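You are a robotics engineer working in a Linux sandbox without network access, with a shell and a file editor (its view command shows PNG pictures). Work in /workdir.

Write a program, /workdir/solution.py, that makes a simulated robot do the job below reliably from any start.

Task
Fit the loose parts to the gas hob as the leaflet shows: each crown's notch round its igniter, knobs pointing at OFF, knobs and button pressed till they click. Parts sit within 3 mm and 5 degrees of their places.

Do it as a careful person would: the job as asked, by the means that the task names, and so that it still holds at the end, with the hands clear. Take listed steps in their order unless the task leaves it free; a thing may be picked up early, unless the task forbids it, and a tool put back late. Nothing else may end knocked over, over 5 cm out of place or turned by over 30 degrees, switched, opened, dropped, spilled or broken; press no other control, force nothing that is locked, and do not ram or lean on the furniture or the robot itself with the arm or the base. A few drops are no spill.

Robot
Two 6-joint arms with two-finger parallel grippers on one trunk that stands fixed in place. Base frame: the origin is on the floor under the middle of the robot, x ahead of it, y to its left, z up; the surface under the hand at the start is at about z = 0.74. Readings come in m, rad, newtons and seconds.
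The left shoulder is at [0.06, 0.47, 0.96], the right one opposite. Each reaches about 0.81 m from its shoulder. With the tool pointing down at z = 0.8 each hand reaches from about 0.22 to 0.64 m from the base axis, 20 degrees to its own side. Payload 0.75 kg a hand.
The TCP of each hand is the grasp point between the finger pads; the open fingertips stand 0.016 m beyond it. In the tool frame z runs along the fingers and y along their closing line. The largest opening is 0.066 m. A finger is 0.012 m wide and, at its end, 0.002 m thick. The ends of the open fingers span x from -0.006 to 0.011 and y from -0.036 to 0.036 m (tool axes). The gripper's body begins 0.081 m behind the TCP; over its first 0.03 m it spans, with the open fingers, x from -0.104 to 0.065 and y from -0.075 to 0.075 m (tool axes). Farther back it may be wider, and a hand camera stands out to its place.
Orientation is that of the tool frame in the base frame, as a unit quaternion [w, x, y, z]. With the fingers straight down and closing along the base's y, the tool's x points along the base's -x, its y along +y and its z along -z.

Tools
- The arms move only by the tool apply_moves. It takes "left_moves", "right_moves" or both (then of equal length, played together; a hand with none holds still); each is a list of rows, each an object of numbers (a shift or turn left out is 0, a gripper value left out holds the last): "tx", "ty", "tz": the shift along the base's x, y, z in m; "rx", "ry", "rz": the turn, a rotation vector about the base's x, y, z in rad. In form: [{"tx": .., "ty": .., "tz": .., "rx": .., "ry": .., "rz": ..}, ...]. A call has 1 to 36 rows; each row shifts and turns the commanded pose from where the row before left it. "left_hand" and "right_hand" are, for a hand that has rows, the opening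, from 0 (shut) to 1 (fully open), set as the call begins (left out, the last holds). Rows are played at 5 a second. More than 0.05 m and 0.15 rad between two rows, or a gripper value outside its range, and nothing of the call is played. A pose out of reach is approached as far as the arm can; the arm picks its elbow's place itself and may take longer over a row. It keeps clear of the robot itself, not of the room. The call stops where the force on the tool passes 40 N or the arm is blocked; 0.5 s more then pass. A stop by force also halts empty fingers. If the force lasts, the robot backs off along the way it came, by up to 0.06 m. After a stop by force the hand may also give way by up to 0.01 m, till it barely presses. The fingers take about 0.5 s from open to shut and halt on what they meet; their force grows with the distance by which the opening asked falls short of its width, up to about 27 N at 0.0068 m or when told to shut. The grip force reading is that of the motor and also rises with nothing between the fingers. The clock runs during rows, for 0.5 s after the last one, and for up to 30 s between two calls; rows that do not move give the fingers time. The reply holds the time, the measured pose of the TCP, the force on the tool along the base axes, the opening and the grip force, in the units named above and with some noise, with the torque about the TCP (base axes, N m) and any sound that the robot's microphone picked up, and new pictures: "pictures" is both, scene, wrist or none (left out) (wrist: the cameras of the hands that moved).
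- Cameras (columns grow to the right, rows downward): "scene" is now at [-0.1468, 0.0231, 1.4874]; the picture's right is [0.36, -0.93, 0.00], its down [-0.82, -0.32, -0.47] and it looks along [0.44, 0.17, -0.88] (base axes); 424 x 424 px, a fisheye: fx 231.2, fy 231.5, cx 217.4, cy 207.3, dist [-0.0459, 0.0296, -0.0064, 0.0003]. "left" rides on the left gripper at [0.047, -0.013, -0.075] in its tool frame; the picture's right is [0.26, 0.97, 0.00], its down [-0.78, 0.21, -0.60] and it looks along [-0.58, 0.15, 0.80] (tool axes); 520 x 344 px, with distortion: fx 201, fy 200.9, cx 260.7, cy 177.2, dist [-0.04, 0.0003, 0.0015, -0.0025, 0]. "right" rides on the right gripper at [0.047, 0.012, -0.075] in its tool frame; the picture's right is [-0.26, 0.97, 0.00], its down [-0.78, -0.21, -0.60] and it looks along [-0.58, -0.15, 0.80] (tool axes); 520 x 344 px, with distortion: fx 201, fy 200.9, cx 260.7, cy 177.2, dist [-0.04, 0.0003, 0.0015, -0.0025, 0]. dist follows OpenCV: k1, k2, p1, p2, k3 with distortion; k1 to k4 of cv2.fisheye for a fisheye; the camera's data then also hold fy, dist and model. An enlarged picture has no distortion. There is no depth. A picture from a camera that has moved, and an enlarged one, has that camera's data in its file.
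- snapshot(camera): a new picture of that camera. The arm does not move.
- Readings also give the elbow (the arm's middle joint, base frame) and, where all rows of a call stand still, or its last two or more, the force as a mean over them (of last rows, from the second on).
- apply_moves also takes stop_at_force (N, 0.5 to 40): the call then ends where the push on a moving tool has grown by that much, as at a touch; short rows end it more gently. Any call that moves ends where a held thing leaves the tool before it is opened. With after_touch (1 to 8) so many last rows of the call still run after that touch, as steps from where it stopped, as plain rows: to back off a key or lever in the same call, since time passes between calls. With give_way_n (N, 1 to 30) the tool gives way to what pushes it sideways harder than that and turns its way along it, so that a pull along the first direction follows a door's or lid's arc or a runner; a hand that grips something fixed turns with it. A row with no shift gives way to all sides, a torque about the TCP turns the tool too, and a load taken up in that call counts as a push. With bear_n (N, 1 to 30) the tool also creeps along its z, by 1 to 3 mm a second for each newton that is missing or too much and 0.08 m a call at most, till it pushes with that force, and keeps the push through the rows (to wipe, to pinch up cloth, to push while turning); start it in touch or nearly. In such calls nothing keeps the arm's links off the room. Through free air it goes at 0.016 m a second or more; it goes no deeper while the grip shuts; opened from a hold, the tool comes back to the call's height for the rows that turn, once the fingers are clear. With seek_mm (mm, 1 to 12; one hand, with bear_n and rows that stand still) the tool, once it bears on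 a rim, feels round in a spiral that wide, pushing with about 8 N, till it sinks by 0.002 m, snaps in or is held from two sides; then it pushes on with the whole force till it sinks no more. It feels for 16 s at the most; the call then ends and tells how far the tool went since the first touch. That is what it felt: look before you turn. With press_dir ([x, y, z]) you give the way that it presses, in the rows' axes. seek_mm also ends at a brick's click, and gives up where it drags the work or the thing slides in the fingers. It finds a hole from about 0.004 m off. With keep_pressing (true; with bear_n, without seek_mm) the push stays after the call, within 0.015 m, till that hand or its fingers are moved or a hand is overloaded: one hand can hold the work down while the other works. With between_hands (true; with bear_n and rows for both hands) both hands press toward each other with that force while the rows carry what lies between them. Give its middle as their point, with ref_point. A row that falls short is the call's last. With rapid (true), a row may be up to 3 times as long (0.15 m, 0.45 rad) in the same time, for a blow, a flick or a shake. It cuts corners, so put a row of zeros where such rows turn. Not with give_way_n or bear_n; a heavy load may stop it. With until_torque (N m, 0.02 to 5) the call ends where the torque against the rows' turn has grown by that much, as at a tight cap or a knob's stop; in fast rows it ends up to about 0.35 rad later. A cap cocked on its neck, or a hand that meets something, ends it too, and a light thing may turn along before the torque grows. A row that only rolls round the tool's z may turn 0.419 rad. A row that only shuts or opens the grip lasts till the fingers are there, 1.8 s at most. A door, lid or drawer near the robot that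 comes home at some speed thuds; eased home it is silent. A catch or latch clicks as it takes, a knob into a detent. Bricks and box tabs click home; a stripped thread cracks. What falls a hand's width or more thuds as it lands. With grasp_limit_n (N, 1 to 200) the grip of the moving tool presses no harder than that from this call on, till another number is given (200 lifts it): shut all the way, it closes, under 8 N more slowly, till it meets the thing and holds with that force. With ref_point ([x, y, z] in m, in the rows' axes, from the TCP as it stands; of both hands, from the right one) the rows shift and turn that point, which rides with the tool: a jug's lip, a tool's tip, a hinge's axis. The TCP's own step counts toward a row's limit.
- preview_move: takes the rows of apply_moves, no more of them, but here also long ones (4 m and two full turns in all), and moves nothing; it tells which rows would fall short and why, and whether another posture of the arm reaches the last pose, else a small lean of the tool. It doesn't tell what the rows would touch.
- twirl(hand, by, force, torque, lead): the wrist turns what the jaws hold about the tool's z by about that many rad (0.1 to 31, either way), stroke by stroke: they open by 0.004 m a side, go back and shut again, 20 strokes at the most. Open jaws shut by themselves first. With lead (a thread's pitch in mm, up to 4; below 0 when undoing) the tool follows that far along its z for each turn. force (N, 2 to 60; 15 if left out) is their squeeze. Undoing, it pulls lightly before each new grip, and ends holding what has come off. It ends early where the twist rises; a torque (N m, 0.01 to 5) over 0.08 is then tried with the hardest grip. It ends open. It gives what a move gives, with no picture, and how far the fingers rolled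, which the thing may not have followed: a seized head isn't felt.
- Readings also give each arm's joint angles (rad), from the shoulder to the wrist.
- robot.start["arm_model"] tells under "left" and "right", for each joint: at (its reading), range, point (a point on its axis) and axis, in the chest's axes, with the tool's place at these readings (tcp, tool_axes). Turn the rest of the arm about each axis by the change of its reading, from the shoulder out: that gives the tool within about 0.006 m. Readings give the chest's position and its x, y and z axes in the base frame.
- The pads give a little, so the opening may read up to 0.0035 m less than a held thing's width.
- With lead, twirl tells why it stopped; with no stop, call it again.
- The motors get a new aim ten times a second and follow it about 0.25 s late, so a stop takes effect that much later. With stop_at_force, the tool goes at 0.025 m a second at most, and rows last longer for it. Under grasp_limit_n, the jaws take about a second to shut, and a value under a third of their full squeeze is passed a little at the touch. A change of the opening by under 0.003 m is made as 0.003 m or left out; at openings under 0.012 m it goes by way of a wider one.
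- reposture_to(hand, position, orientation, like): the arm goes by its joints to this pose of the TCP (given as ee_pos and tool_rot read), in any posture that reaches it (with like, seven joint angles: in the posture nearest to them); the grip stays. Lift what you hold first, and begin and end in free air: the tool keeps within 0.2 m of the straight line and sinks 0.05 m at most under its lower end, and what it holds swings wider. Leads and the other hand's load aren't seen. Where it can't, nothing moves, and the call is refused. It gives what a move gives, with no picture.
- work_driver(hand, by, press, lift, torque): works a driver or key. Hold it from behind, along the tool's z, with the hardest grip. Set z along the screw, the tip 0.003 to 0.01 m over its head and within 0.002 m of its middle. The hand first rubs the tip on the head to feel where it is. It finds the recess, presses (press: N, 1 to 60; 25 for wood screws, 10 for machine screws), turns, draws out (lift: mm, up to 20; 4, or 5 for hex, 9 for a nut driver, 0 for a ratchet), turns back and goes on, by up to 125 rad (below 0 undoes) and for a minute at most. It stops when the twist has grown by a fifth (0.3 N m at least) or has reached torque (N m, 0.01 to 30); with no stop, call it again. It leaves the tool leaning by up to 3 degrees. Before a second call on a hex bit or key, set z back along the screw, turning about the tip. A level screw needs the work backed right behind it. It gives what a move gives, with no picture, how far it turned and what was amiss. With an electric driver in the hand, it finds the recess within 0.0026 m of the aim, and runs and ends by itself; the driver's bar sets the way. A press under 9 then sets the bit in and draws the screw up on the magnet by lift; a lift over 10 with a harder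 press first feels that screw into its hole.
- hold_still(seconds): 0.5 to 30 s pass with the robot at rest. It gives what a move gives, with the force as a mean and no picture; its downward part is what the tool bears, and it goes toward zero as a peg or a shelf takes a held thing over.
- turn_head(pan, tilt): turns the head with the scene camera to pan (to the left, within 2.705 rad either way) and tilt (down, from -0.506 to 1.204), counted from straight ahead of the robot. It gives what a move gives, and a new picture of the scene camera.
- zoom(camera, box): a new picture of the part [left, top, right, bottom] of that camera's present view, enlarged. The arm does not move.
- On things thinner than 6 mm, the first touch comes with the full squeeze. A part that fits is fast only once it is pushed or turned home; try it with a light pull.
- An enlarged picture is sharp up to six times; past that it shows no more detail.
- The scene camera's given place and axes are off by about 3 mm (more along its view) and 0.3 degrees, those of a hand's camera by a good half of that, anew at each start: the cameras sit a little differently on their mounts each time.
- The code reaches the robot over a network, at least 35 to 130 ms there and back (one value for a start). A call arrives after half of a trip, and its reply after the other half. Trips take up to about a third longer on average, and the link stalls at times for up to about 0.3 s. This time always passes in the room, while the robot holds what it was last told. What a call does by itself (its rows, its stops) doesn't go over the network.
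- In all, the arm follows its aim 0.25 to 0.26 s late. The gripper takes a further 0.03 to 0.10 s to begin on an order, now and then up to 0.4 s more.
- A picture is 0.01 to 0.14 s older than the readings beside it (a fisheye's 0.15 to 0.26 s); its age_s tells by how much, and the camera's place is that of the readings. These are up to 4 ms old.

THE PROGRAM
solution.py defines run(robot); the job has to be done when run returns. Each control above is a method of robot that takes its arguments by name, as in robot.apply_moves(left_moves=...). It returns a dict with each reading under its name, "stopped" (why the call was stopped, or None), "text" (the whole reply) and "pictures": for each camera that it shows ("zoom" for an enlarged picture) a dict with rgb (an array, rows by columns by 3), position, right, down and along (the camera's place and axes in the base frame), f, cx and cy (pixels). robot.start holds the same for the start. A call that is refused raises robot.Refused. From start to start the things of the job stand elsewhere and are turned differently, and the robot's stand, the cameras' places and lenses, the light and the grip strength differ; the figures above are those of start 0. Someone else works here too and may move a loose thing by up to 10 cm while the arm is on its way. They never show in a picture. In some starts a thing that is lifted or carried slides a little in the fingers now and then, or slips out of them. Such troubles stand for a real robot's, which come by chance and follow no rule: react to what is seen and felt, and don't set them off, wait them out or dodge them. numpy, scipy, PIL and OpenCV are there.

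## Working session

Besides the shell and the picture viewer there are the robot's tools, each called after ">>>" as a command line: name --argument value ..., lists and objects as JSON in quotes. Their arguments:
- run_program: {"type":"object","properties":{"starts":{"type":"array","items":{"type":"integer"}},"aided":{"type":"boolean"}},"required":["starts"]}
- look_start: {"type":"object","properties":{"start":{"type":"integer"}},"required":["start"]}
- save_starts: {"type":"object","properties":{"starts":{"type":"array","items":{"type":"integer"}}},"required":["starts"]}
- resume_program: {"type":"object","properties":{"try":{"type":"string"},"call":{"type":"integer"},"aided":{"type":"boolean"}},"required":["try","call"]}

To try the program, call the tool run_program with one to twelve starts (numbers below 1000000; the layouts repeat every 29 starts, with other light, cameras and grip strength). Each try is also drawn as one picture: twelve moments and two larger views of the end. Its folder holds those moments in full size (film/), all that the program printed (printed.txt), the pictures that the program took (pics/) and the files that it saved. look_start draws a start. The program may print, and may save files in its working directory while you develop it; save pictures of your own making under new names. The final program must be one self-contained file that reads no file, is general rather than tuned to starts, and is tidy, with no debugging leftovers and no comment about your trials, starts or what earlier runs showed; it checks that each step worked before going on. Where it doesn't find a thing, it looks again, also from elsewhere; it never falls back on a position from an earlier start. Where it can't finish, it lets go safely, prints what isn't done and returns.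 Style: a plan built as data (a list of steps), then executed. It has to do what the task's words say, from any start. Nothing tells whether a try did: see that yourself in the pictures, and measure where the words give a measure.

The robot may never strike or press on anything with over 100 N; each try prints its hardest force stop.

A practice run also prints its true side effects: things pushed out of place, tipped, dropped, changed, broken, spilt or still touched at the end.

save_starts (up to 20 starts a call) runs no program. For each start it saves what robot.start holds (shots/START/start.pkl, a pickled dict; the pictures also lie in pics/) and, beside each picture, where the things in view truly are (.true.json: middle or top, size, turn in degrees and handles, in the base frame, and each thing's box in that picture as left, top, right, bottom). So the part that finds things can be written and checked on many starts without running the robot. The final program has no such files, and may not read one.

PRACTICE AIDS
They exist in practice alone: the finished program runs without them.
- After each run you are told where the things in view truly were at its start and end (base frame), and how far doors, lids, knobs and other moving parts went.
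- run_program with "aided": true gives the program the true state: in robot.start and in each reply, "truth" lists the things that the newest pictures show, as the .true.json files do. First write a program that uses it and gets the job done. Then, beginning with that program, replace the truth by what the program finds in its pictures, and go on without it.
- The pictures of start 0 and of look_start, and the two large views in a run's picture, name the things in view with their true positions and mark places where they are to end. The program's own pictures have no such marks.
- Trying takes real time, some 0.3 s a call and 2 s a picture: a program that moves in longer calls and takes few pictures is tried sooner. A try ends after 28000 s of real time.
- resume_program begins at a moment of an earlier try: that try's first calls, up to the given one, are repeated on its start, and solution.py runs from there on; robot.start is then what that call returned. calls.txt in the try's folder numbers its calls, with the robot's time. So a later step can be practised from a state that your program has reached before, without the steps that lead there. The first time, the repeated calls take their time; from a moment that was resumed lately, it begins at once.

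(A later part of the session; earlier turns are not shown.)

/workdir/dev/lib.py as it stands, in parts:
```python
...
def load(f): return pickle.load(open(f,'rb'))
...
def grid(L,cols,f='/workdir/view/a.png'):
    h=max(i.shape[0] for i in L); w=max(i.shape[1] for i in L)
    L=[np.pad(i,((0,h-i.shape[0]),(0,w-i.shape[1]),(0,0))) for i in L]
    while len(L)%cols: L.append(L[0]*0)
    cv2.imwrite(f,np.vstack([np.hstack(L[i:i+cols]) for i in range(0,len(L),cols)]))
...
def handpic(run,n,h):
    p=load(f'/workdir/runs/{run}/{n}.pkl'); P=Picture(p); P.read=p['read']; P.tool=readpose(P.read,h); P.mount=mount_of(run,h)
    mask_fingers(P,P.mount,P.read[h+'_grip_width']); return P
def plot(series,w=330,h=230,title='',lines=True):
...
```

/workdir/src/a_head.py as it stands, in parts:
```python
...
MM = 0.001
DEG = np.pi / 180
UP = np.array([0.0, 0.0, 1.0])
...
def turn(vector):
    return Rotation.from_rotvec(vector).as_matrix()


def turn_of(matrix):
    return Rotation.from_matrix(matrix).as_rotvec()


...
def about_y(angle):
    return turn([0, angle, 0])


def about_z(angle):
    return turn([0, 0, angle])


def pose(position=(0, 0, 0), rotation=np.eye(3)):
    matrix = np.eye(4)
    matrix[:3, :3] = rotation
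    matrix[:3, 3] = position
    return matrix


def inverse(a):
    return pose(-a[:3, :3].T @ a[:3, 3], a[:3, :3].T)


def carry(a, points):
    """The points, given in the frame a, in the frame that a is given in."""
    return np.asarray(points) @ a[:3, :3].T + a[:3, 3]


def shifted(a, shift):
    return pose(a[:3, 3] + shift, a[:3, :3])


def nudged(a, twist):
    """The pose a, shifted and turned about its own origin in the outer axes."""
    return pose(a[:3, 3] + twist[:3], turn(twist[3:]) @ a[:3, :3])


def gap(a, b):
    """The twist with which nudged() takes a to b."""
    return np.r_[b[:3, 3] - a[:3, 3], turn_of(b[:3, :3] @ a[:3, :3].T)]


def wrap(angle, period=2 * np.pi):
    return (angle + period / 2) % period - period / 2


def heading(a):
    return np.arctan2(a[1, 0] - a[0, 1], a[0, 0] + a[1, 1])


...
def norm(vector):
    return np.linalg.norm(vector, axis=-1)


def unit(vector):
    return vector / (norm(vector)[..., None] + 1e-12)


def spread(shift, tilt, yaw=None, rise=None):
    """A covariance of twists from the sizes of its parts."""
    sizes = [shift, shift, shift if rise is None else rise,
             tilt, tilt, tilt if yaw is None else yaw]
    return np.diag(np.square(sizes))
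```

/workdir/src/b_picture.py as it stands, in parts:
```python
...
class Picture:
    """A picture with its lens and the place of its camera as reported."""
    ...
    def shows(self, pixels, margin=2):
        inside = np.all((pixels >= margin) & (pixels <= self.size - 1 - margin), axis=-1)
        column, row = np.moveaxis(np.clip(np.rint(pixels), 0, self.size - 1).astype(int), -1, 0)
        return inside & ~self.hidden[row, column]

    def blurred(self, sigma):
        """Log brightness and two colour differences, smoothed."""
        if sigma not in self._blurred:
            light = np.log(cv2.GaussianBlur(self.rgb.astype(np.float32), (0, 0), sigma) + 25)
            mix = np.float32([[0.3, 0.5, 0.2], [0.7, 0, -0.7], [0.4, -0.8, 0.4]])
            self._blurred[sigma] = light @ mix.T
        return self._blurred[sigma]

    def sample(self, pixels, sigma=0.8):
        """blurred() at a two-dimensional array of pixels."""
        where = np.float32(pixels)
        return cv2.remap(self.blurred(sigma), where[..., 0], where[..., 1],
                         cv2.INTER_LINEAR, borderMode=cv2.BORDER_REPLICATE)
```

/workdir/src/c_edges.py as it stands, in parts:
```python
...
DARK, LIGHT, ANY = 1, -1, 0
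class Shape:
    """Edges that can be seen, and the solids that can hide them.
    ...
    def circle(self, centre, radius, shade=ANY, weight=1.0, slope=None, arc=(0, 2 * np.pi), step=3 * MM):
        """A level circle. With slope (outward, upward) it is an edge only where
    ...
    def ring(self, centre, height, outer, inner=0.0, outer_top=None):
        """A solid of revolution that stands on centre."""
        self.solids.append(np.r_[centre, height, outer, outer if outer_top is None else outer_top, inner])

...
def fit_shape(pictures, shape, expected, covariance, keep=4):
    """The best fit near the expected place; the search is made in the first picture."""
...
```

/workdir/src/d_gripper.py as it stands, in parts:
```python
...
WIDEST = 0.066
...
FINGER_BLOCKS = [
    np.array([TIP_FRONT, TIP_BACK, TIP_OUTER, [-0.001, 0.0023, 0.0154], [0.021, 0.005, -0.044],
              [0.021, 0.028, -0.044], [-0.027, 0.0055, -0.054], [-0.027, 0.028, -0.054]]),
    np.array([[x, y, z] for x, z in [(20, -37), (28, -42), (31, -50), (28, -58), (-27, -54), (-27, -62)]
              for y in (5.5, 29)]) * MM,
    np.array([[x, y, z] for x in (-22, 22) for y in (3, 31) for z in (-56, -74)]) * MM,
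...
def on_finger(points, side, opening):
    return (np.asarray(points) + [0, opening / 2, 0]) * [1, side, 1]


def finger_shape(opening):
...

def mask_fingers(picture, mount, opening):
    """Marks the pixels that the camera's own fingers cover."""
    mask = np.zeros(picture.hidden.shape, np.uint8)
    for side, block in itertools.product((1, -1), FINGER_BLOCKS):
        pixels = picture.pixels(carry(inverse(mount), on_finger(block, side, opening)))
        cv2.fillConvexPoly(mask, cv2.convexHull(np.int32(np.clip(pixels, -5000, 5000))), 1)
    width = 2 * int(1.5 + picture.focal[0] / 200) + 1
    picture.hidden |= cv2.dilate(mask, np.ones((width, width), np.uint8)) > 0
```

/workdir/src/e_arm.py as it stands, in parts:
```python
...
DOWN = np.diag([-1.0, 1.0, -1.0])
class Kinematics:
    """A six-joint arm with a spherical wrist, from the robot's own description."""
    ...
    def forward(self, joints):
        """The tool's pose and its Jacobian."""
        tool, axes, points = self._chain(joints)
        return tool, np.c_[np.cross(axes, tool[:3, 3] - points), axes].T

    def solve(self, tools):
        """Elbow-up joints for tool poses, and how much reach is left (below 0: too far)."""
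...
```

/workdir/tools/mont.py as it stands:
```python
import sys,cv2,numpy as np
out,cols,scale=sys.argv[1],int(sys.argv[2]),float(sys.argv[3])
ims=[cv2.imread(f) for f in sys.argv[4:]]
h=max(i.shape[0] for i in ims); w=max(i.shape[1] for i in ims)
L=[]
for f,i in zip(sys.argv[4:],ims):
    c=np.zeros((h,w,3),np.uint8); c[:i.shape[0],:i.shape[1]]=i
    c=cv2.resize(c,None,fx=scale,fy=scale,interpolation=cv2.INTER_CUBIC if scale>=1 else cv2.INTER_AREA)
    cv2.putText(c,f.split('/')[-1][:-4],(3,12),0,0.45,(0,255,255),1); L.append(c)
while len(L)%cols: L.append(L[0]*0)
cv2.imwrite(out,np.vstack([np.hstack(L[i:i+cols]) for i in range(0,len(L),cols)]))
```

```bash
cd /workdir; cat > dev/t9.py <<'E'
exec(open('dev/lib.py').read())
K=Kinematics(load('shots/0/start.pkl')['arm_model']['left'],np.array([0,0,.96])); print(K.limits,K.signs)
rec=load('runs/011_start0/rec.pkl'); L=[]
for j in (4,3,0,2,1):
    R=rec['j%d'%j]; C=np.array([K.solve(r[0])[0] for r in R]); Q=np.array([r[2] for r in R]); P=np.array([r[1][:3,3] for r in R])
    J=K.forward(C[0])[1]; q=(P-P[0])@J[:3,j]/(J[:3,j]@J[:3,j])
    L.append(plot([((C[:,j]-C[0,j])*1e3,(Q[:,j]-Q[0,j])*1e3),((C[:,j]-C[0,j])*1e3,q*1e3)],title='j%d'%j,w=400,h=300))
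for t in ('rep','rep5'): print(t); print(np.array([gap(r[0],r[1]) for r in rec[t]])*1e3)
print(np.array([np.r_[gap(r[0],r[1])*1e3,(r[2]-rec['down'][0][2])*1e3] for r in rec['down']]).round(1))
grid(L,3)
E
python3 dev/t9.py
```

```text
[[-3.0543  3.0543]
 [-1.8151  1.2217]
 [ 0.0349  3.1067]
 [-3.0543  3.0543]
 [-1.8326  2.1991]
 [-3.0543  3.0543]] [-1.  1.  1. -1.  1. -1.]
rep
[[ -1.       1.3      6.1    -15.0114   5.8977   2.7646]
 [ -1.3      1.5      5.5    -14.5165   7.836    2.7646]
 [ -2.       2.1      4.2    -15.0151   5.8992   4.7041]
 [ -0.7      1.4      4.8    -15.5063   3.9594   2.7646]
 [ -1.2      1.5      4.9    -14.52     7.8379   4.7041]
 [ -1.5      1.6      4.9    -15.0151   5.8992   4.7041]
 [ -1.       1.3      5.2    -15.5063   3.9594   2.7646]
 [ -0.9      1.6      5.8    -15.5101   3.9604   4.7041]]
rep5
[[ -0.3      1.1      5.7    -15.5101   3.9604   4.7041]
 [ -0.6      1.3      5.9    -15.5063   3.9594   2.7646]
 [  0.6      0.5      5.9    -15.5063   3.9594   2.7646]
 [  0.2      1.1      6.     -15.5101   3.9604   4.7041]
 [ -1.1      1.6      5.7    -15.0151   5.8992   4.7041]
 [ -0.5      1.1      5.6    -15.5101   3.9604   4.7041]
 [  0.       0.9      6.5    -15.5063   3.9594   2.7646]
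 [ -0.3      1.       5.4    -15.5063   3.9594   2.7646]]
[[ -0.4   1.1   5.2 -15.5   4.    4.7   0.    0.    0.    0.    0.    0. ]
 [ -0.9   1.3   5.2 -15.5   4.    4.7   0.    0.    4.    0.   -4.    0. ]
 [ -0.8   1.5   5.4 -15.    5.9   4.7   0.    2.    4.    0.   -4.    0. ]
 [ -0.7   1.3   5.1 -15.    5.9   4.7   0.    5.    5.    0.   -7.    0. ]
 [ -0.4   1.2   5.9 -15.5   4.    4.7   0.    5.    5.    0.   -9.    0. ]
 [ -0.4   1.3   5.7 -15.5   4.    4.7   0.    7.    5.    0.  -12.    0. ]
 [ -0.3   1.    5.8 -15.5   4.    4.7   0.    9.    7.    0.  -14.    0. ]
 [ -0.4   1.1   5.9 -15.5   4.    4.7   0.   11.    7.    0.  -16.    0. ]
 [ -0.2   1.2   5.9 -15.5   4.    4.7   0.   12.    7.    0.  -18.    0. ]
 [  0.    1.    6.1 -15.5   4.    4.7   0.   14.    7.    0.  -21.    0. ]
 [ -0.2   0.9   5.7 -15.5   4.    4.7   0.   16.   11.    0.  -25.    0. ]
 [  0.2   1.    4.9 -15.5   4.    4.7   0.   19.   11.    0.  -30.    0. ]
 [  0.    1.1   5.7 -15.5   4.    4.7   0.   19.   12.    0.  -30.    0. ]
 [  0.1   0.9   5.7 -15.5   4.    4.7   0.   21.   12.    0.  -33.    0. ]
 [ -1.    1.4   4.9 -15.    5.9   4.7   0.   21.   19.    0.  -39.    0. ]
 [ -0.7   1.3   4.8 -15.5   4.    4.7   0.   25.   19.    0.  -42.    0. ]
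 [ -0.8   1.4   5.4 -15.    5.9   4.7   0.   25.   19.    0.  -42.    0. ]
 [ -0.7   1.4   6.2 -15.    5.9   4.7   0.   25.   19.    0.  -42.    0. ]
 [ -0.7   1.2   6.1 -15.5   4.    4.7   0.   26.   21.    0.  -46.    0. ]
 [ -0.4   1.3   6.1 -15.    5.9   4.7   0.   30.   21.    0.  -47.    0. ]]
```

View /workdir/view/a.png

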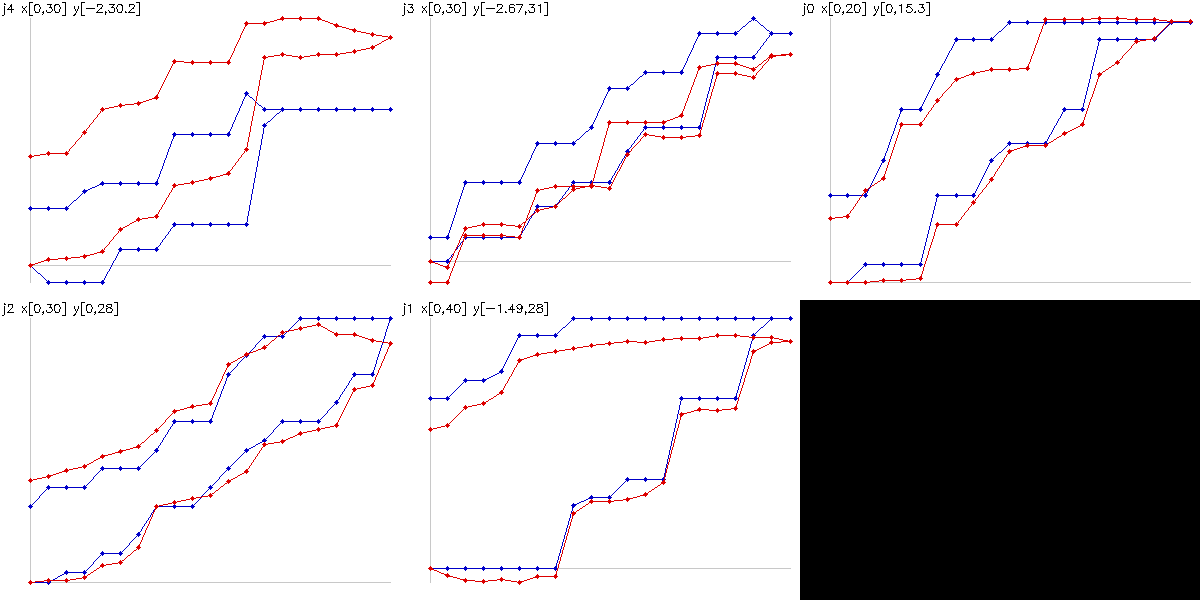

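```bash
cd /workdir; R=runs/008_start0; S=runs/009_start0; python3 tools/mont.py view/b.png 3 1 $R/kn_heldz.png $R/kn_0z.png $R/bt_heldz.png $R/scap_heldz.png $R/scap_0z.png $R/mcap_held.png $S/sup0_z.png $S/sup3_z.png $S/sup5_z.png
```

```text
(no output)
```

View /workdir/view/b.png

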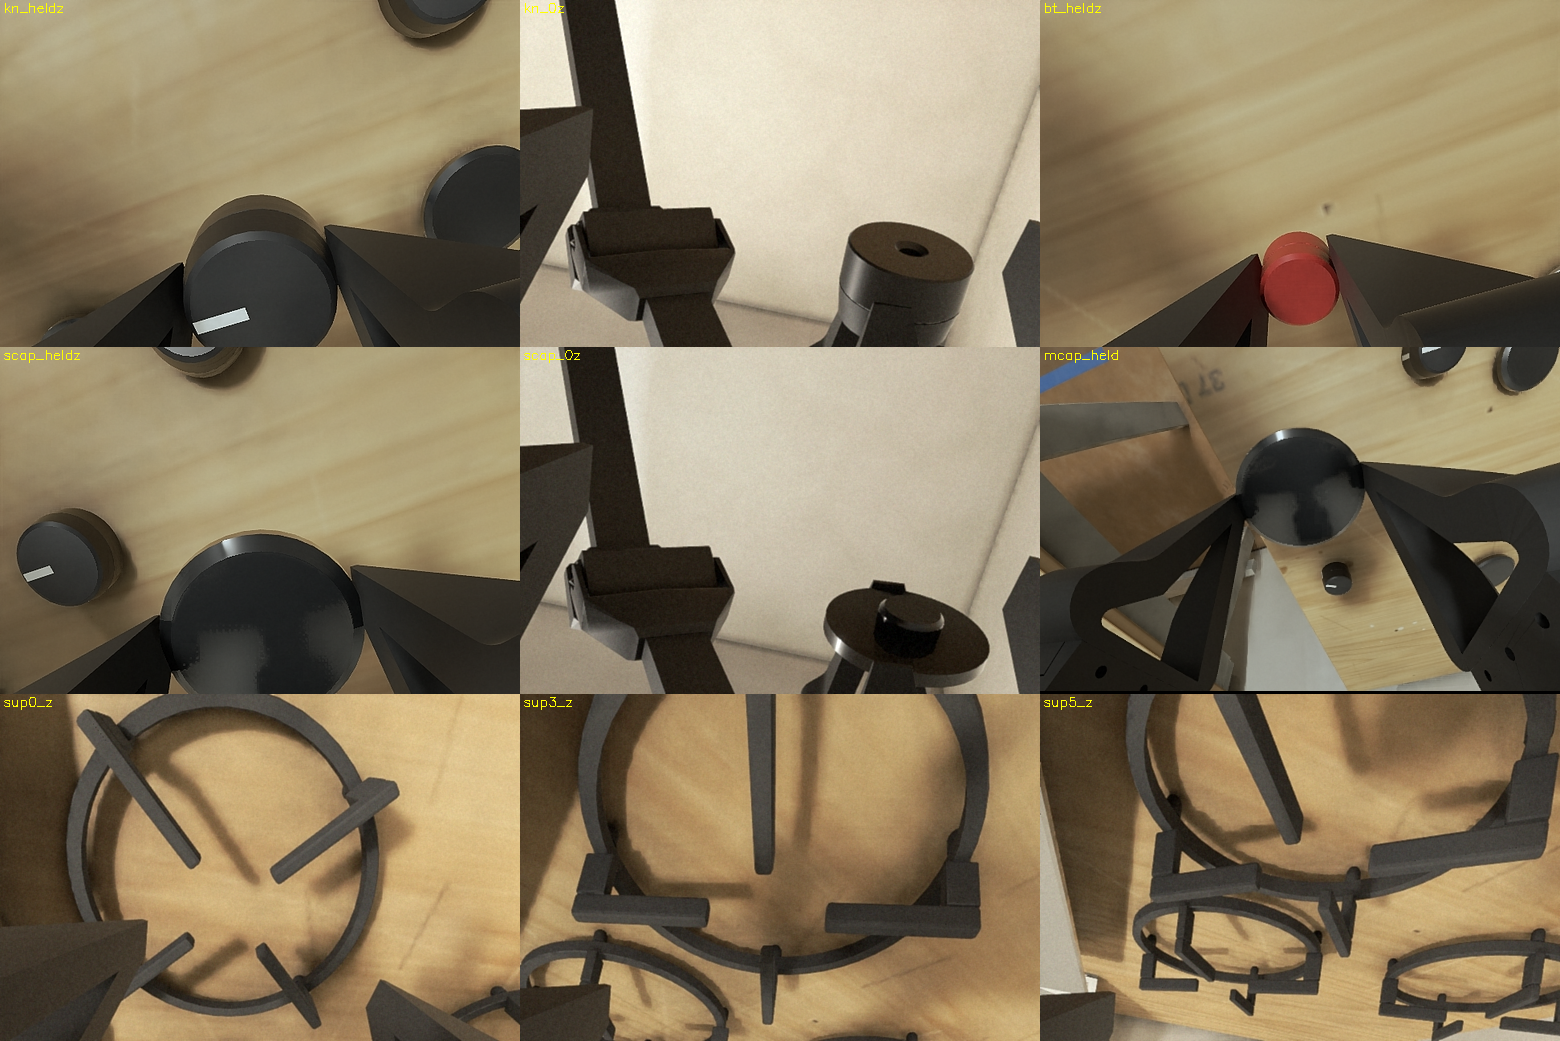

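```bash
cd /workdir; python3 - <<'E'
exec(open('dev/lib.py').read())
print(load('dev/hobfit.pkl')[0])
p=load('runs/007_start0/h03_0.pkl'); print({k:v for k,v in p.items() if k not in('rgb','read')})
p=load('runs/007_start0/h03_z.pkl'); print({k:v for k,v in p.items() if k not in('rgb','read')},p['rgb'].shape)
for s in range(29):
    d=load(f'shots/{s}/start.pkl'); print(s,d['left_ee_pos'],d['right_ee_pos'],d['head pan, tilt'],d['chest position'],d['pictures']['scene']['position'])
E
cat dev/e2.py
```

```text
{'bx0': np.float64(88.12004931226934), 'by0': np.float64(145.43459013752718), 'bx1': np.float64(88.46794799956034), 'by1': np.float64(-135.31382752813636), 'bx2': np.float64(-88.15177774113981), 'by2': np.float64(60.27428180287619), 'bh': np.float64(7.36123150659639), 'bhi': np.float64(5.4225994803856485), 'roM': np.float64(39.55552020000971), 'roS': np.float64(32.66076920437252), 'riM': np.float64(20.67875396366684), 'riS': np.float64(13.777726008098384), 'rfM': np.float64(20.909081399717934), 'rfS': np.float64(13.928636869740169), 'fl': np.float64(-0.7049794471897541), 'sd': np.float64(49.61286726943626), 'sh': np.float64(3.104337187746158), 'sr': np.float64(9.299263706409391), 'sr0': np.float64(9.19096055808859), 'dh': np.float64(2.2703989509269786), 'dr': np.float64(10.812081871195254), 'dr0': np.float64(10.955674962514655), 'dot': np.float64(23.97114321036336), 'dotr': np.float64(1.991432143154799), 'X': 185, 'Y': 240, 'ez': np.float64(-1.7535115244900443), 'kx0': np.float64(-138.32614676590245), 'kx1': np.float64(-138.31243291360224), 'kx2': np.float64(-138.30210802285762), 'kx3': np.float64(-55.25633025791865), 'ky0': np.float64(-85.1629684493528), 'ky1': np.float64(-140.17603143185494), 'ky2': np.float64(-195.27320762550642), 'ky3': np.float64(-195.361910457139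)}
{'position': array([0.304 , 0.1114, 0.9589]), 'right': array([-0.7529,  0.6581,  0.0062]), 'down': array([0.5167, 0.5853, 0.6249]), 'along': array([ 0.4076,  0.4736, -0.7807]), 'f': 201.0, 'cx': 260.7, 'cy': 177.2, 'fy': 200.9, 'dist': array([-0.04  ,  0.0003,  0.0015, -0.0025,  0.    ]), 'model': 'radial', 'age_s': 0.114}
{'position': array([0.304 , 0.1114, 0.9589]), 'right': array([-0.7529,  0.6581,  0.0061]), 'down': array([0.5167, 0.5853, 0.6249]), 'along': array([ 0.4076,  0.4736, -0.7807]), 'f': 304.7, 'cx': 258.4, 'cy': 291.4, 'age_s': 0.117} (347, 520, 3)
0 [0.2704, 0.1024, 1.0781] [0.313, -0.1634, 1.057] [0.367, 1.079] [0.0, 0.0, 0.96] [-0.1468  0.0231  1.4874]
1 [0.3445, 0.0717, 0.9666] [0.4125, -0.283, 1.0394] [-0.098, 0.674] [-0.0001, -0.0001, 0.96] [-0.1215 -0.0084  1.5183]
2 [0.3183, 0.1534, 1.0379] [0.3339, -0.1141, 1.0303] [0.103, 0.637] [-0.0001, -0.0, 0.96] [-0.1203  0.0089  1.5216]
3 [0.4327, 0.3143, 1.0421] [0.2816, -0.0621, 1.0543] [-0.169, 1.201] [0.0001, 0.0001, 0.9602] [-0.1519 -0.0094  1.4801]
4 [0.2868, 0.0288, 1.0413] [0.432, -0.3483, 1.0153] [0.309, 1.066] [-0.0001, -0.0001, 0.9599] [-0.1447  0.0199  1.4883]
5 [0.413, 0.3039, 1.0596] [0.341, -0.0884, 0.967] [-0.012, 0.572] [0.0002, -0.0, 0.9598] [-0.1178 -0.0011  1.5272]
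6 [0.3428, 0.2385, 1.0107] [0.3399, -0.0913, 0.9673] [0.66, 1.201] [-0.0, -0.0001, 0.9601] [-0.1628  0.0342  1.4802]
7 [0.3488, 0.0516, 1.0274] [0.3692, -0.2674, 1.0751] [0.262, 0.906] [-0.0001, 0.0001, 0.9601] [-0.1343  0.0195  1.4996]
8 [0.2674, 0.1099, 1.0767] [0.3597, -0.2119, 1.0045] [-0.003, 0.752] [-0.0, -0.0, 0.9601] [-0.1242 -0.0004  1.5118]
9 [0.3114, 0.1675, 1.0761] [0.3468, -0.0627, 0.9882] [0.635, 0.841] [0.0, -0.0001, 0.9601] [-0.1438  0.0466  1.5045]
10 [0.3454, 0.07, 0.9668] [0.3335, -0.251, 1.0378] [-0.091, 0.677] [-0.0, -0.0001, 0.9599] [-0.1215 -0.0078  1.5181]
11 [0.4109, 0.235, 1.0107] [0.3449, -0.0717, 1.0038] [0.274, 0.648] [-0.0, -0.0001, 0.96] [-0.1234  0.0234  1.5206]
12 [0.362, 0.2081, 1.037] [0.3379, -0.0991, 1.0212] [0.075, 0.955] [0.0, -0.0001, 0.9602] [-0.1349  0.0054  1.496 ]
13 [0.3245, 0.1397, 1.0267] [0.3165, -0.1572, 1.0819] [0.112, 0.77] [0.0002, 0.0003, 0.96] [-0.1254  0.0091  1.5103]
14 [0.2768, 0.0829, 1.0495] [0.3031, -0.1818, 1.0844] [0.168, 1.201] [0.0, 0.0002, 0.9599] [-0.1519  0.0094  1.4802]
15 [0.3383, 0.0983, 1.0021] [0.3482, -0.2308, 1.0141] [0.379, 0.949] [0.0, 0.0001, 0.9599] [-0.1395  0.0269  1.4963]
16 [0.3935, 0.137, 0.9669] [0.3309, -0.1207, 0.9923] [0.293, 1.201] [0.0, -0.0, 0.9599] [-0.1534  0.0162  1.4801]
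17 [0.3144, 0.1616, 1.0677] [0.2773, -0.0777, 1.0621] [0.04, 0.916] [-0.0001, 0.0, 0.9601] [-0.1324  0.0031  1.4989]
18 [0.3663, 0.2561, 1.0765] [0.2764, -0.0832, 1.0828] [0.319, 1.079] [-0.0001, -0.0001, 0.96] [-0.1457  0.0203  1.4876]
19 [0.3319, 0.1182, 0.9937] [0.3826, -0.1647, 0.9881] [0.332, 1.201] [-0.0001, -0.0, 0.9599] [-0.1541  0.0182  1.4802]
20 [0.3361, 0.1084, 1.0275] [0.425, -0.2597, 1.0108] [0.065, 0.913] [-0.0001, -0.0001, 0.9602] [-0.1322  0.0047  1.4992]
21 [0.3722, 0.1878, 1.0193] [0.2721, -0.0958, 1.0735] [-0.099, 1.061] [0.0, -0.0001, 0.9599] [-0.1417 -0.0065  1.4886]
22 [0.3908, 0.1432, 0.9673] [0.3079, -0.1736, 1.0906] [-0.098, 0.855] [0.0001, -0.0, 0.9601] [-0.1295 -0.0076  1.5034]
23 [0.3463, 0.0652, 0.999] [0.3265, -0.2601, 1.0922] [-0.024, 1.03] [0.0002, 0.0, 0.96] [-0.1392 -0.0016  1.4908]
24 [0.3435, 0.08, 1.016] [0.3609, -0.2088, 0.9972] [-0.159, 1.082] [-0.0, -0.0001, 0.9601] [-0.1434 -0.0101  1.4873]
25 [0.3702, 0.192, 1.0082] [0.3193, -0.1489, 1.0258] [0.29, 1.201] [0.0001, -0.0001, 0.96] [-0.1534  0.016   1.4802]
26 [0.3382, 0.0996, 1.0259] [0.4314, -0.3002, 1.0457] [0.405, 0.897] [-0.0, 0.0001, 0.96] [-0.1375  0.0299  1.5002]
27 [0.3339, 0.1158, 1.0518] [0.2602, -0.126, 1.0741] [0.016, 0.925] [-0.0, -0.0, 0.96] [-0.1329  0.0011  1.4981]
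28 [0.3288, 0.1284, 1.0523] [0.3713, -0.1895, 0.9962] [0.237, 0.817] [-0.0001, 0.0, 0.9599] [-0.1294  0.0188  1.5065]
def run(robot):
    b=B(robot); t0=time.time()
    T=robot.start['truth']
    hob=np.array([t['centre'] for t in T if t['name']=='gas hob'][0])
    pl,_=b.pose('left'); pr,_=b.pose('right')
    b.call('apply_moves',left_moves=rows(np.array([0.25,0.47,1.12])-pl,n=16),right_moves=rows(np.array([0.25,-0.47,1.12])-pr,n=16))
    b.call('apply_moves',left_moves=rows([-0.19,0.19,0],[0,0,1.57],n=14),right_moves=rows([-0.19,-0.19,0],[0,0,-1.57],n=14))
    print(b.r['left_joint angles'],b.r['right_joint angles'])
    def look(c,w,n):
        p=b.sc; u=proj(p,c); return b.zoom('scene',[u[0]-w,u[1]-w,u[0]+w,u[1]+w],n)
    b.sc=b.save('sc0',b.call('turn_head',pan=0.35,tilt=0.85)['pictures']['scene'])
    look([0.46,hob[1],0.77],75,'s_hob')
    for i,(dx,dy) in enumerate([(.09,.13),(.09,-.13),(-.09,.13),(-.09,-.13)]): look(hob+[dx,dy,0],36,'s_hob%d'%i)
    look([0.46,hob[1]-0.5,0.75],75,'s_parts')
    look([0.46,hob[1]+0.48,0.75],55,'s_sup')
    b.call('apply_moves',left_moves=rows([0.19,-0.19,0],[0,0,-1.57],n=14))
    k=0
    for dx,dy,z,yaw,tilt in [(-.1,-.15,.95,0,0),(-.1,-.15,.88,-.9,0),(-.1,-.15,.88,-.9,.5),(-.1,-.15,.88,.6,0),(-.1,.1,.88,0,0),(-.1,.1,.88,-1.2,0),(-.1,.1,.88,1.2,0),(-.1,.1,.88,0,.5),(.08,.13,.88,0,0),(.08,.13,.88,0,.5),(.06,-.1,.88,-.5,.5),(0,0,.88,-.4,0.1),(0,0,.98,-.4,0.1),(-.1,-.1,.86,-.9,.2),(-.1,-.1,.86,2.2,0)]:
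        b.go('left',[hob[0]+dx,hob[1]+dy,z],Rz(yaw)@Ry(-tilt)@DOWN,extra=2)
        b.snap('left','h%02d_0'%k); b.zoom('left',[100,0,420,212],'h%02d_z'%k); k+=1
    print(time.time()-t0)
    b.done()
```

```bash
cd /workdir; git init -q . 2>/dev/null; printf 'runs/\nshots/\nview/\npics/\nstart0/\n*.pkl\n' > .gitignore
python3 - <<'E'
s=open('src/b_picture.py').read()
s=s.replace('''    def blurred(self, sigma):''','''    def locate(self, points):
        """Where points of the room show."""
        return self.pixels(carry(inverse(self.camera), points))

    def cover(self, blocks, place):
        """Marks as hidden the convex blocks that stand at this place in the camera's frame."""
        mask = np.zeros(self.hidden.shape, np.uint8)
        for block in blocks:
            pixels = np.clip(self.pixels(carry(place, block)), -5000, 5000)
            cv2.fillConvexPoly(mask, cv2.convexHull(np.int32(np.rint(pixels))), 1)
        width = 2 * int(1.5 + self.focal[0] / 200) + 1
        self.hidden = self.hidden | (cv2.dilate(mask, np.ones((width, width), np.uint8)) > 0)

    def blurred(self, sigma):''')
open('src/b_picture.py','w').write(s)
s=open('src/d_gripper.py').read()
s=s[:s.index('def mask_fingers')]+'''def finger_blocks(opening):
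    return [on_finger(block, side, opening) for side in (1, -1) for block in FINGER_BLOCKS]


'''
open('src/d_gripper.py','w').write(s)
s=open('dev/lib.py').read()
s=s.replace("mask_fingers(P,P.mount,P.read[h+'_grip_width'])","P.cover(finger_blocks(P.read[h+'_grip_width']),inverse(P.mount))")
open('dev/lib.py','w').write(s)
s=open('src/c_edges.py').read()
s+='''def search(picture, shape, level, centre, reach, yaws, cell):
    """Upright places round centre where the shape's edges at this level show: (score, place), best first."""
    rows = shape.rows[np.abs(shape.rows[:, 2] - level) < 5 * MM]
    extent = int(norm(rows[:, :2]).max() / cell) + 2
    steps = np.arange(-int(reach / cell) - extent, int(reach / cell) + extent + 1) * cell
    plane = centre + np.stack(np.broadcast_arrays(steps[:, None], steps, level), axis=-1)
    pixels = picture.locate(plane)
    footprint = np.median(norm(np.diff(pixels, axis=0)))
    view = picture.sample(pixels, max(0.8, round(0.5 * footprint)))
    along_x, along_y = np.gradient(cv2.GaussianBlur(view, (0, 0), 0.7), axis=(0, 1))
    slope = (along_x + 1j * along_y) ** 2
    direction = slope.sum(axis=2) / (np.abs(slope).sum(axis=2) + 0.025 ** 2)
    direction *= picture.shows(pixels) & ((plane - picture.camera[:3, 3]) @ picture.camera[:3, 2] > 0.02)
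    scores = []
    for yaw in yaws:
        spots = (rows[:, 0] + 1j * rows[:, 1]) * np.exp(1j * yaw) / cell + extent * (1 + 1j)
        normals = (rows[:, 4] - 1j * rows[:, 3]) * np.exp(1j * yaw)
        kernel = np.zeros((2 * extent + 1,) * 2, complex)
        np.add.at(kernel, (np.rint(spots.real).astype(int), np.rint(spots.imag).astype(int)),
                  rows[:, 13] * normals ** 2 / rows[:, 13].sum())
        score = sum(cv2.filter2D(np.float32(part(direction)), -1, np.float32(part(kernel)))
                    for part in (np.real, np.imag))
        scores.append(score[extent:-extent, extent:-extent])
    best, which = np.max(scores, axis=0), np.argmax(scores, axis=0)
    peaks = np.argwhere((best == ndimage.maximum_filter(best, 9)) & (best > 0.1))
    found = [(best[i, j], pose(centre + [steps[i + extent], steps[j + extent], 0], about_z(yaws[which[i, j]])))
             for i, j in peaks]
    return sorted(found, key=lambda item: -item[0])


'''
open('src/c_edges.py','w').write(s)
E
cat > src/f_hob.py <<'E'
# ---------------------------------------------------------------- the hob
# Its frame lies in the middle of the plate's top, with x toward the back.

TABLE = 0.74
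HOB_HEIGHT = 43 * MM
HOB_HALF = np.array([184.6, 239.6]) * MM
BASE_HEIGHT = 7.4 * MM
SOCKET_SPAN = 49.5 * MM


def mm(*values):
    return np.array(values, float) * MM


@dataclass(frozen=True, eq=False)
class Burner:
    name: str
    size: str
    centre: np.ndarray
    outer: float
    bore: float
    igniter: float


BURNERS = [
    Burner("rear right", "medium", mm(88, -135, 0), *mm(39.5, 20.7, 33)),
    Burner("rear left", "medium", mm(88, 145, 0), *mm(39.5, 20.7, 33)),
    Burner("front", "small", mm(-88, 60, 0), *mm(32.6, 13.8, 26)),
]
SPINDLES = {"right": mm(-138, -195, 0), "middle": mm(-138, -140, 0), "left": mm(-138, -85, 0)}
SPARK_STEM = mm(-55, -195, 0)


def hob_shape():
    shape = Shape()
    for burner in BURNERS:
        centre = burner.centre
        shape.circle(centre + mm(0, 0, 6.9), burner.outer, ANY, 0.5, slope=(1, 0))
        shape.circle(centre + mm(0, 0, 5.4), burner.bore, DARK, slope=(-1, 0), step=2 * MM)
        shape.circle(centre + mm(0, 0, -0.7), burner.bore + 0.2 * MM, DARK, step=2 * MM)
        shape.ring(centre, BASE_HEIGHT, burner.outer, burner.bore)
        shape.ring(centre + [-burner.igniter, 0, BASE_HEIGHT], *mm(16, 3))
        for side in itertools.product((1, -1), (1, -1), (0,)):
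            socket = centre + SOCKET_SPAN * np.array(side)
            shape.circle(socket + mm(0, 0, 3.2), 9.3 * MM, DARK, slope=(1, 0))
            shape.circle(socket, 9.15 * MM, DARK, slope=(-1, 0))
    for centre in [*SPINDLES.values(), SPARK_STEM]:
        shape.circle(centre + mm(0, 0, 2.2), 10.8 * MM, DARK, slope=(1, 0), step=2 * MM)
        shape.circle(centre, 10.95 * MM, DARK, slope=(-1, 0), step=2 * MM)
        shape.ring(centre, *mm(20, 4))
    for centre in SPINDLES.values():
        shape.circle(centre + mm(24, 0, 0), 2 * MM, DARK, 0.5)
    corners = np.c_[HOB_HALF * [[1, 1], [-1, 1], [-1, -1], [1, -1]], np.full(4, -1.8 * MM)]
    for start, end in zip(corners, np.roll(corners, -1, axis=0)):
        outward = unit(np.cross(end - start, UP))
        shape.line(start, end, outward, ANY, 0.5, facing=-outward, step=8 * MM)
    return shape


E
cat > src/h_arm.py <<'E'
# ------------------------------------------------------------------- arms

ROW_KEYS = ("tx", "ty", "tz", "rx", "ry", "rz")
# What the readings may miss: each joint's zero, the arm's place, and a rest that changes with posture.
LASTING_ERRORS = np.r_[np.array([1.2, 0.5, 0.7, 3.5, 3.0, 3.5]) * DEG, mm(7, 7, 7)]
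PASSING_ERRORS = np.r_[mm(0.7, 0.7, 0.7), np.full(3, 0.3 * DEG)]


def tool_rotation(yaw, tilt=0.0):
    """Fingers down, leaning by tilt toward the direction yaw and closing across it."""
    return about_z(yaw) @ about_y(-tilt) @ DOWN


def lever(arm):
    """Takes a twist about one point to the same motion about a point that far from it."""
    matrix = np.eye(6)
    matrix[:3, 3:] = np.cross(np.eye(3), arm).T
    return matrix


def frame_box(picture, points, margin):
    """The box of a picture that holds these points of the room, or None."""
    pixels = picture.locate(points)
    low = np.maximum(pixels.min(axis=0) - margin, 0)
    high = np.minimum(pixels.max(axis=0) + margin, picture.size)
    return [int(v) for v in (*low, *high)] if np.all(high - low > 20) else None


class Link:
    """The robot, with its newest readings."""

    def __init__(self, robot):
        self.robot = robot
        self.readings = robot.start

    def call(self, name, **arguments):
        reply = getattr(self.robot, name)(**arguments)
        if "left_ee_pos" in reply:
            self.readings = reply
        return reply

    def picture(self, camera, box=None):
        if box is None:
            return Picture(self.call("snapshot", camera=camera)["pictures"][camera])
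        return Picture(self.call("zoom", camera=camera, box=box)["pictures"]["zoom"])


class Arm:
    """An arm that is moved by true poses; its camera teaches it the errors of its readings."""

    def __init__(self, link, name):
        self.link, self.name = link, name
        start = link.robot.start
        self.kinematics = Kinematics(start["arm_model"][name], np.array(start["chest position"]))
        self.errors = np.zeros(15)
        self.covariance = np.diag(np.square(np.r_[LASTING_ERRORS, PASSING_ERRORS]))
        self.slack = np.zeros(6)
        self.seen_from = self.reading
        picture = Picture(start["pictures"][name])
        self.told_mount = inverse(self.reading) @ picture.camera
        self.mount = inverse(fit_shape([picture], finger_shape(self.opening), inverse(self.told_mount),
                                       spread(1.5 * MM, 0.15 * DEG)).place)

    @property
    def reading(self):
        w, x, y, z = self.link.readings[f"{self.name}_tool_rot"]
        return pose(self.link.readings[f"{self.name}_ee_pos"], Rotation.from_quat([x, y, z, w]).as_matrix())

    @property
    def joints(self):
        return self.kinematics.solve(self.reading)[0]

    @property
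    def opening(self):
        return self.link.readings[f"{self.name}_grip_width"]

    @property
    def force(self):
        return np.array(self.link.readings[f"{self.name}_ft_force"])

    @property
    def tool(self):
        return self._true(self.reading, self.errors)[0]

    def _true(self, reading, errors):
        """The true pose that goes with a reading, and how it depends on the errors."""
        tool, jacobian = self.kinematics.forward(self.kinematics.solve(reading)[0] + errors[:6])
        return nudged(shifted(tool, errors[6:9]), errors[9:]), np.c_[jacobian, np.eye(6)[:, :3], np.eye(6)]

    def joints_for(self, tools):
        """The joint readings at these true poses, and the reach that is left there."""
        tools = np.array(tools)
        tools[..., :3, 3] -= self.errors[6:9] + self.errors[9:12]
        tools[..., :3, :3] = turn(-self.errors[12:]) @ tools[..., :3, :3]
        joints, reach = self.kinematics.solve(tools)
        return joints - self.errors[:6], reach

    # Seeing

    def look(self, box=None):
        """A picture whose camera stands where it is believed to be."""
        picture = self.link.picture(self.name, box)
        picture.reading = picture.camera @ inverse(self.told_mount)
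        moved = gap(self.seen_from, picture.reading)
        kept = np.r_[np.ones(9), np.full(6, np.exp(-0.02 - norm(moved[:3]) / 0.2 - norm(moved[3:])))]
        self.errors *= kept
        self.covariance *= np.outer(kept, kept)
        self.covariance[9:, 9:] += np.diag((1 - kept[9:] ** 2) * PASSING_ERRORS ** 2)
        self.seen_from = picture.reading
        picture.camera = self._true(picture.reading, self.errors)[0] @ self.mount
        picture.cover(finger_blocks(self.opening), inverse(self.mount))
        return picture

    def _view(self, reading, errors, place):
        """A place of the room in the camera's frame, and how that depends on the errors."""
        tool, jacobian = self._true(reading, errors)
        camera = tool @ self.mount
        axes = np.kron(np.eye(2), camera[:3, :3].T)
        return inverse(camera) @ place, -axes @ lever(place[:3, 3] - tool[:3, 3]) @ jacobian, axes

    def expect(self, picture, place, doubt):
        """Where a thing should stand in the camera's frame, and the covariance of that."""
        expected, jacobian, axes = self._view(picture.reading, self.errors, place)
        return expected, jacobian @ self.covariance @ jacobian.T + axes @ doubt @ axes.T

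    def learn(self, pictures, place, doubt, fit):
        """Corrects the errors by a fit that began from expect(); gives the thing's place in the room."""
        reading, errors = pictures[0].reading, self.errors
        for _ in range(3):
            expected, jacobian, axes = self._view(reading, errors, place)
            total = jacobian @ self.covariance @ jacobian.T + axes @ doubt @ axes.T
            gain = self.covariance @ jacobian.T @ np.linalg.inv(total)
            errors = self.errors + gain @ (gap(expected, fit.place) + jacobian @ (errors - self.errors))
        self.errors = errors
        self.covariance = self.covariance - gain @ (total - fit.covariance) @ gain.T
        camera = self._true(reading, errors)[0] @ self.mount
        for picture in pictures:
            picture.camera = camera
        return camera @ fit.place

    # Moving

    def _play(self, path, rest=0, opening=None, **options):
        """Plays a path of poses as read, which begins at the present one."""
        rows = []
        for start, end in zip(path, path[1:]):
            twist = gap(start, end)
            count = int(max(norm(twist[:3]) / 0.04, norm(twist[3:]) / 0.14)) + 1
            rows += [dict(zip(ROW_KEYS, map(float, twist / count)))] * count
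        rows += [{"tx": 0.0}] * rest
        if opening is not None:
            options[f"{self.name}_hand"] = float(np.clip(opening / WIDEST, 0, 1))
        for first in range(0, len(rows), 36):
            reply = self.link.call("apply_moves", **{f"{self.name}_moves": rows[first:first + 36]}, **options)
            if reply["stopped"]:
                break
        return reply

    def _band(self):
        """How far each joint's command can change before friction lets the joint follow."""
        wrist = carry(self.reading, [0, 0, -self.kinematics.hand]) - self.kinematics.shoulder
        return np.array([0.003, 0.026 * norm(wrist[:2]), 0.004, 0.001, 0.001, 0.001])

    def follow(self, tools, **options):
        """Moves through these true poses, taking up the slack of the joints' friction."""
        before, band = self.joints, self._band()
        goals = self.joints_for(tools)[0]
        slack, last, aims = self.slack, before, [before]
        for k, goal in enumerate(goals):
            slack = np.where(np.abs(goal - last) > 0.0015, np.sign(goal - last) * band, slack)
            aims += [last + slack - self.slack] * (k == 0) + [goal + slack - self.slack]
            last = goal
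        reply = self._play([self.kinematics.forward(aim)[0] for aim in aims], **options)
        moved = self.joints - before
        slack = np.clip(slack + last - self.joints, -band, band)
        self.slack = np.where((np.abs(moved) > 0.0025) & (len(goals) == 1), np.sign(moved) * band, slack)
        if reply["stopped"]:
            self.slack = np.zeros(6)
        return reply

    def line(self, tool, step=0.03, **options):
        """Moves straight to a true pose."""
        start = self.tool
        twist = gap(start, tool)
        count = int(max(norm(twist[:3]) / step, norm(twist[3:]) / 0.12)) + 1
        return self.follow([nudged(start, twist * (k + 1) / count) for k in range(count)], **options)

    def settle(self, tool, aside=0.7 * MM, upright=1.5 * MM, tries=6):
        """Repeats a move till the hand is there; tells whether it is."""
        for attempt in range(tries + 1):
            miss = gap(self.tool, tool)
            if norm(miss[:2]) < aside and abs(miss[2]) < upright and norm(miss[3:]) < 10 * aside:
                return True
            if attempt < tries:
                self.line(tool)
        return False

    def arc(self, start, end):
        """True poses from start to end, with the wrist swinging round the shoulder."""
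        ends = []
        for tool in (start, end):
            wrist = carry(tool, [0, 0, -self.kinematics.hand]) - self.kinematics.shoulder
            waist, yaw = np.arctan2(wrist[1], wrist[0]), heading(tool[:3, :3] @ DOWN)
            swing = turn_of(about_z(-yaw) @ tool[:3, :3] @ DOWN)
            ends.append(np.r_[norm(wrist[:2]), waist, tool[2, 3], wrap(yaw - waist), swing])
        change = ends[1] - ends[0]
        travel = norm(change[:3] * [1, max(ends[0][0], ends[1][0]), 1]) + 0.2 * norm(change[4:])
        count = int(max(travel / 0.032, (abs(change[1] + change[3]) + norm(change[4:])) / 0.12)) + 1
        tools = []
        for share in np.linspace(0, 1, count + 1)[1:]:
            radius, waist, height, yaw, *swing = ends[0] + share * change
            rotation = about_z(waist + yaw) @ turn(swing) @ DOWN
            position = (self.kinematics.shoulder + about_z(waist)[:, 0] * radius
                        + rotation[:, 2] * self.kinematics.hand)
            tools.append(pose([*position[:2], height], rotation))
        return np.array(tools)

    def grip(self, opening):
        return self._play([self.reading], rest=3, opening=opening)


E
cat > dev/t10.py <<'E'
exec(open('dev/lib.py').read())
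sh=hob_shape(); L=[]
for s in range(29):
    d=load(f'shots/{s}/start.pkl'); P=Picture(d['pictures']['scene']); t=time.time()
    import json; T=[x for x in json.load(open(f'shots/{s}/pics/000_scene.true.json'))['things'] if x['name']=='gas hob']
    F=search(P,sh,2*MM,np.array([.45,.2,.783]),.35,np.arange(-20,21,4)*DEG,4*MM)
    print(s,T and T[0]['centre'],[(round(float(a),2),p[:2,3].round(3),round(heading(p)/DEG)) for a,p in F[:2]],'%.2f'%(time.time()-t))
for s in [0,2,6,7,13]:
    P=Picture(load(f'runs/007_start{s}/sc0.pkl'))
    F=search(P,sh,2*MM,np.array([.45,.2,.783]),.35,np.arange(-20,21,4)*DEG,4*MM)
    print(s,[(round(float(a),2),p[:2,3].round(3),round(heading(p)/DEG)) for a,p in F[:3]])
E
python3 dev/t10.py
```

```text
0 [0.44, 0.3, 0.773] [(0.71, array([0.446, 0.304]), 0), (0.19, array([0.51 , 0.284]), 20)] 0.13
1 [0.44, 0.25, 0.773] [(0.62, array([0.45, 0.26]), 0), (0.2, array([0.45 , 0.544]), 0)] 0.12
2 [0.44, 0.4, 0.773] [(0.66, array([0.446, 0.4  ]), 0), (0.2, array([0.506, 0.384]), 20)] 0.12
3 [0.44, 0.4, 0.773] [(0.76, array([0.438, 0.4  ]), 0), (0.23, array([0.438, 0.12 ]), 0)] 0.12
4 [0.49, 0.15, 0.773] [(0.61, array([0.49 , 0.152]), 0), (0.22, array([0.494, 0.436]), 0)] 0.12
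5 [0.44, 0.4, 0.773] [(0.69, array([0.434, 0.408]), 0), (0.21, array([0.438, 0.128]), 0)] 0.12
6 [0.39, 0.4, 0.773] [(0.77, array([0.398, 0.404]), 0), (0.22, array([0.402, 0.124]), 0)] 0.11
7 [0.49, 0.25, 0.773] [(0.59, array([0.498, 0.252]), 0), (0.19, array([0.502, 0.536]), 0)] 0.12
8 [0.49, 0.3, 0.773] [(0.57, array([0.506, 0.312]), 0), (0.18, array([0.426, 0.028]), -20)] 0.12
9 [0.44, 0.35, 0.773] [(0.68, array([0.45, 0.36]), 0), (0.21, array([0.454, 0.08 ]), 0)] 0.12
10 [0.44, 0.25, 0.773] [(0.64, array([0.446, 0.252]), 0), (0.19, array([0.446, 0.532]), 0)] 0.12
11 [0.44, 0.4, 0.773] [(0.7, array([0.446, 0.408]), 0), (0.25, array([0.45 , 0.128]), 0)] 0.12
12 [0.44, 0.4, 0.773] [(0.73, array([0.45, 0.4 ]), 0), (0.21, array([0.45, 0.12]), 0)] 0.11
13 [0.49, 0.3, 0.773] [(0.62, array([0.49, 0.3 ]), 0), (0.19, array([0.55, 0.28]), 20)] 0.13
14 [0.44, 0.3, 0.773] [(0.65, array([0.446, 0.308]), 0), (0.19, array([0.626, 0.4  ]), 4)] 0.13
15 [0.49, 0.25, 0.773] [(0.67, array([0.494, 0.256]), 0), (0.22, array([0.494, 0.536]), 0)] 0.13
16 [0.44, 0.35, 0.773] [(0.75, array([0.438, 0.352]), 0), (0.22, array([0.438, 0.072]), 0)] 0.13
17 [0.39, 0.35, 0.773] [(0.66, array([0.41, 0.36]), 0), (0.19, array([ 0.43 , -0.064]), 0)] 0.12
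18 [0.44, 0.4, 0.773] [(0.68, array([0.454, 0.4  ]), 0), (0.23, array([0.446, 0.128]), -4)] 0.12
19 [0.44, 0.3, 0.773] [(0.7, array([0.446, 0.3  ]), 0), (0.18, array([0.622, 0.388]), 0)] 0.12
20 [0.49, 0.25, 0.773] [(0.7, array([0.494, 0.252]), 0), (0.25, array([0.494, 0.532]), 0)] 0.12
21 [0.44, 0.35, 0.773] [(0.75, array([0.45 , 0.356]), 0), (0.22, array([0.45 , 0.072]), 0)] 0.13
22 [0.49, 0.25, 0.773] [(0.64, array([0.494, 0.256]), 0), (0.19, array([0.446, 0.212]), 0)] 0.13
23 [0.44, 0.2, 0.773] [(0.68, array([0.45 , 0.204]), 0), (0.21, array([0.442, 0.48 ]), 4)] 0.13
24 [0.49, 0.25, 0.773] [(0.68, array([0.506, 0.252]), 0), (0.2, array([0.558, 0.304]), 0)] 0.13
25 [0.44, 0.35, 0.773] [(0.75, array([0.442, 0.356]), 0), (0.19, array([0.442, 0.456]), 0)] 0.13
26 [0.44, 0.3, 0.773] [(0.72, array([0.438, 0.304]), 0), (0.19, array([0.614, 0.388]), 0)] 0.14
27 [0.44, 0.3, 0.773] [(0.7, array([0.45 , 0.308]), 0), (0.2, array([0.454, 0.028]), 0)] 0.13
28 [0.44, 0.3, 0.773] [(0.71, array([0.45, 0.3 ]), 0), (0.2, array([0.454, 0.02 ]), 0)] 0.12
0 [(0.73, array([0.45 , 0.304]), 0), (0.19, array([0.462, 0.016]), 4), (0.19, array([0.402, 0.26 ]), 0)]
2 [(0.73, array([0.442, 0.4  ]), 0), (0.2, array([0.434, 0.124]), -4), (0.19, array([0.618, 0.484]), 0)]
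6 [(0.72, array([0.402, 0.404]), 0), (0.21, array([0.402, 0.504]), 0), (0.21, array([0.402, 0.124]), 0)]
7 [(0.65, array([0.498, 0.252]), 0), (0.21, array([ 0.498, -0.028]), 0), (0.18, array([0.502, 0.536]), 0)]
13 [(0.74, array([0.49, 0.3 ]), 0), (0.22, array([0.49, 0.02]), 0), (0.21, array([0.542, 0.252]), 0)]
```

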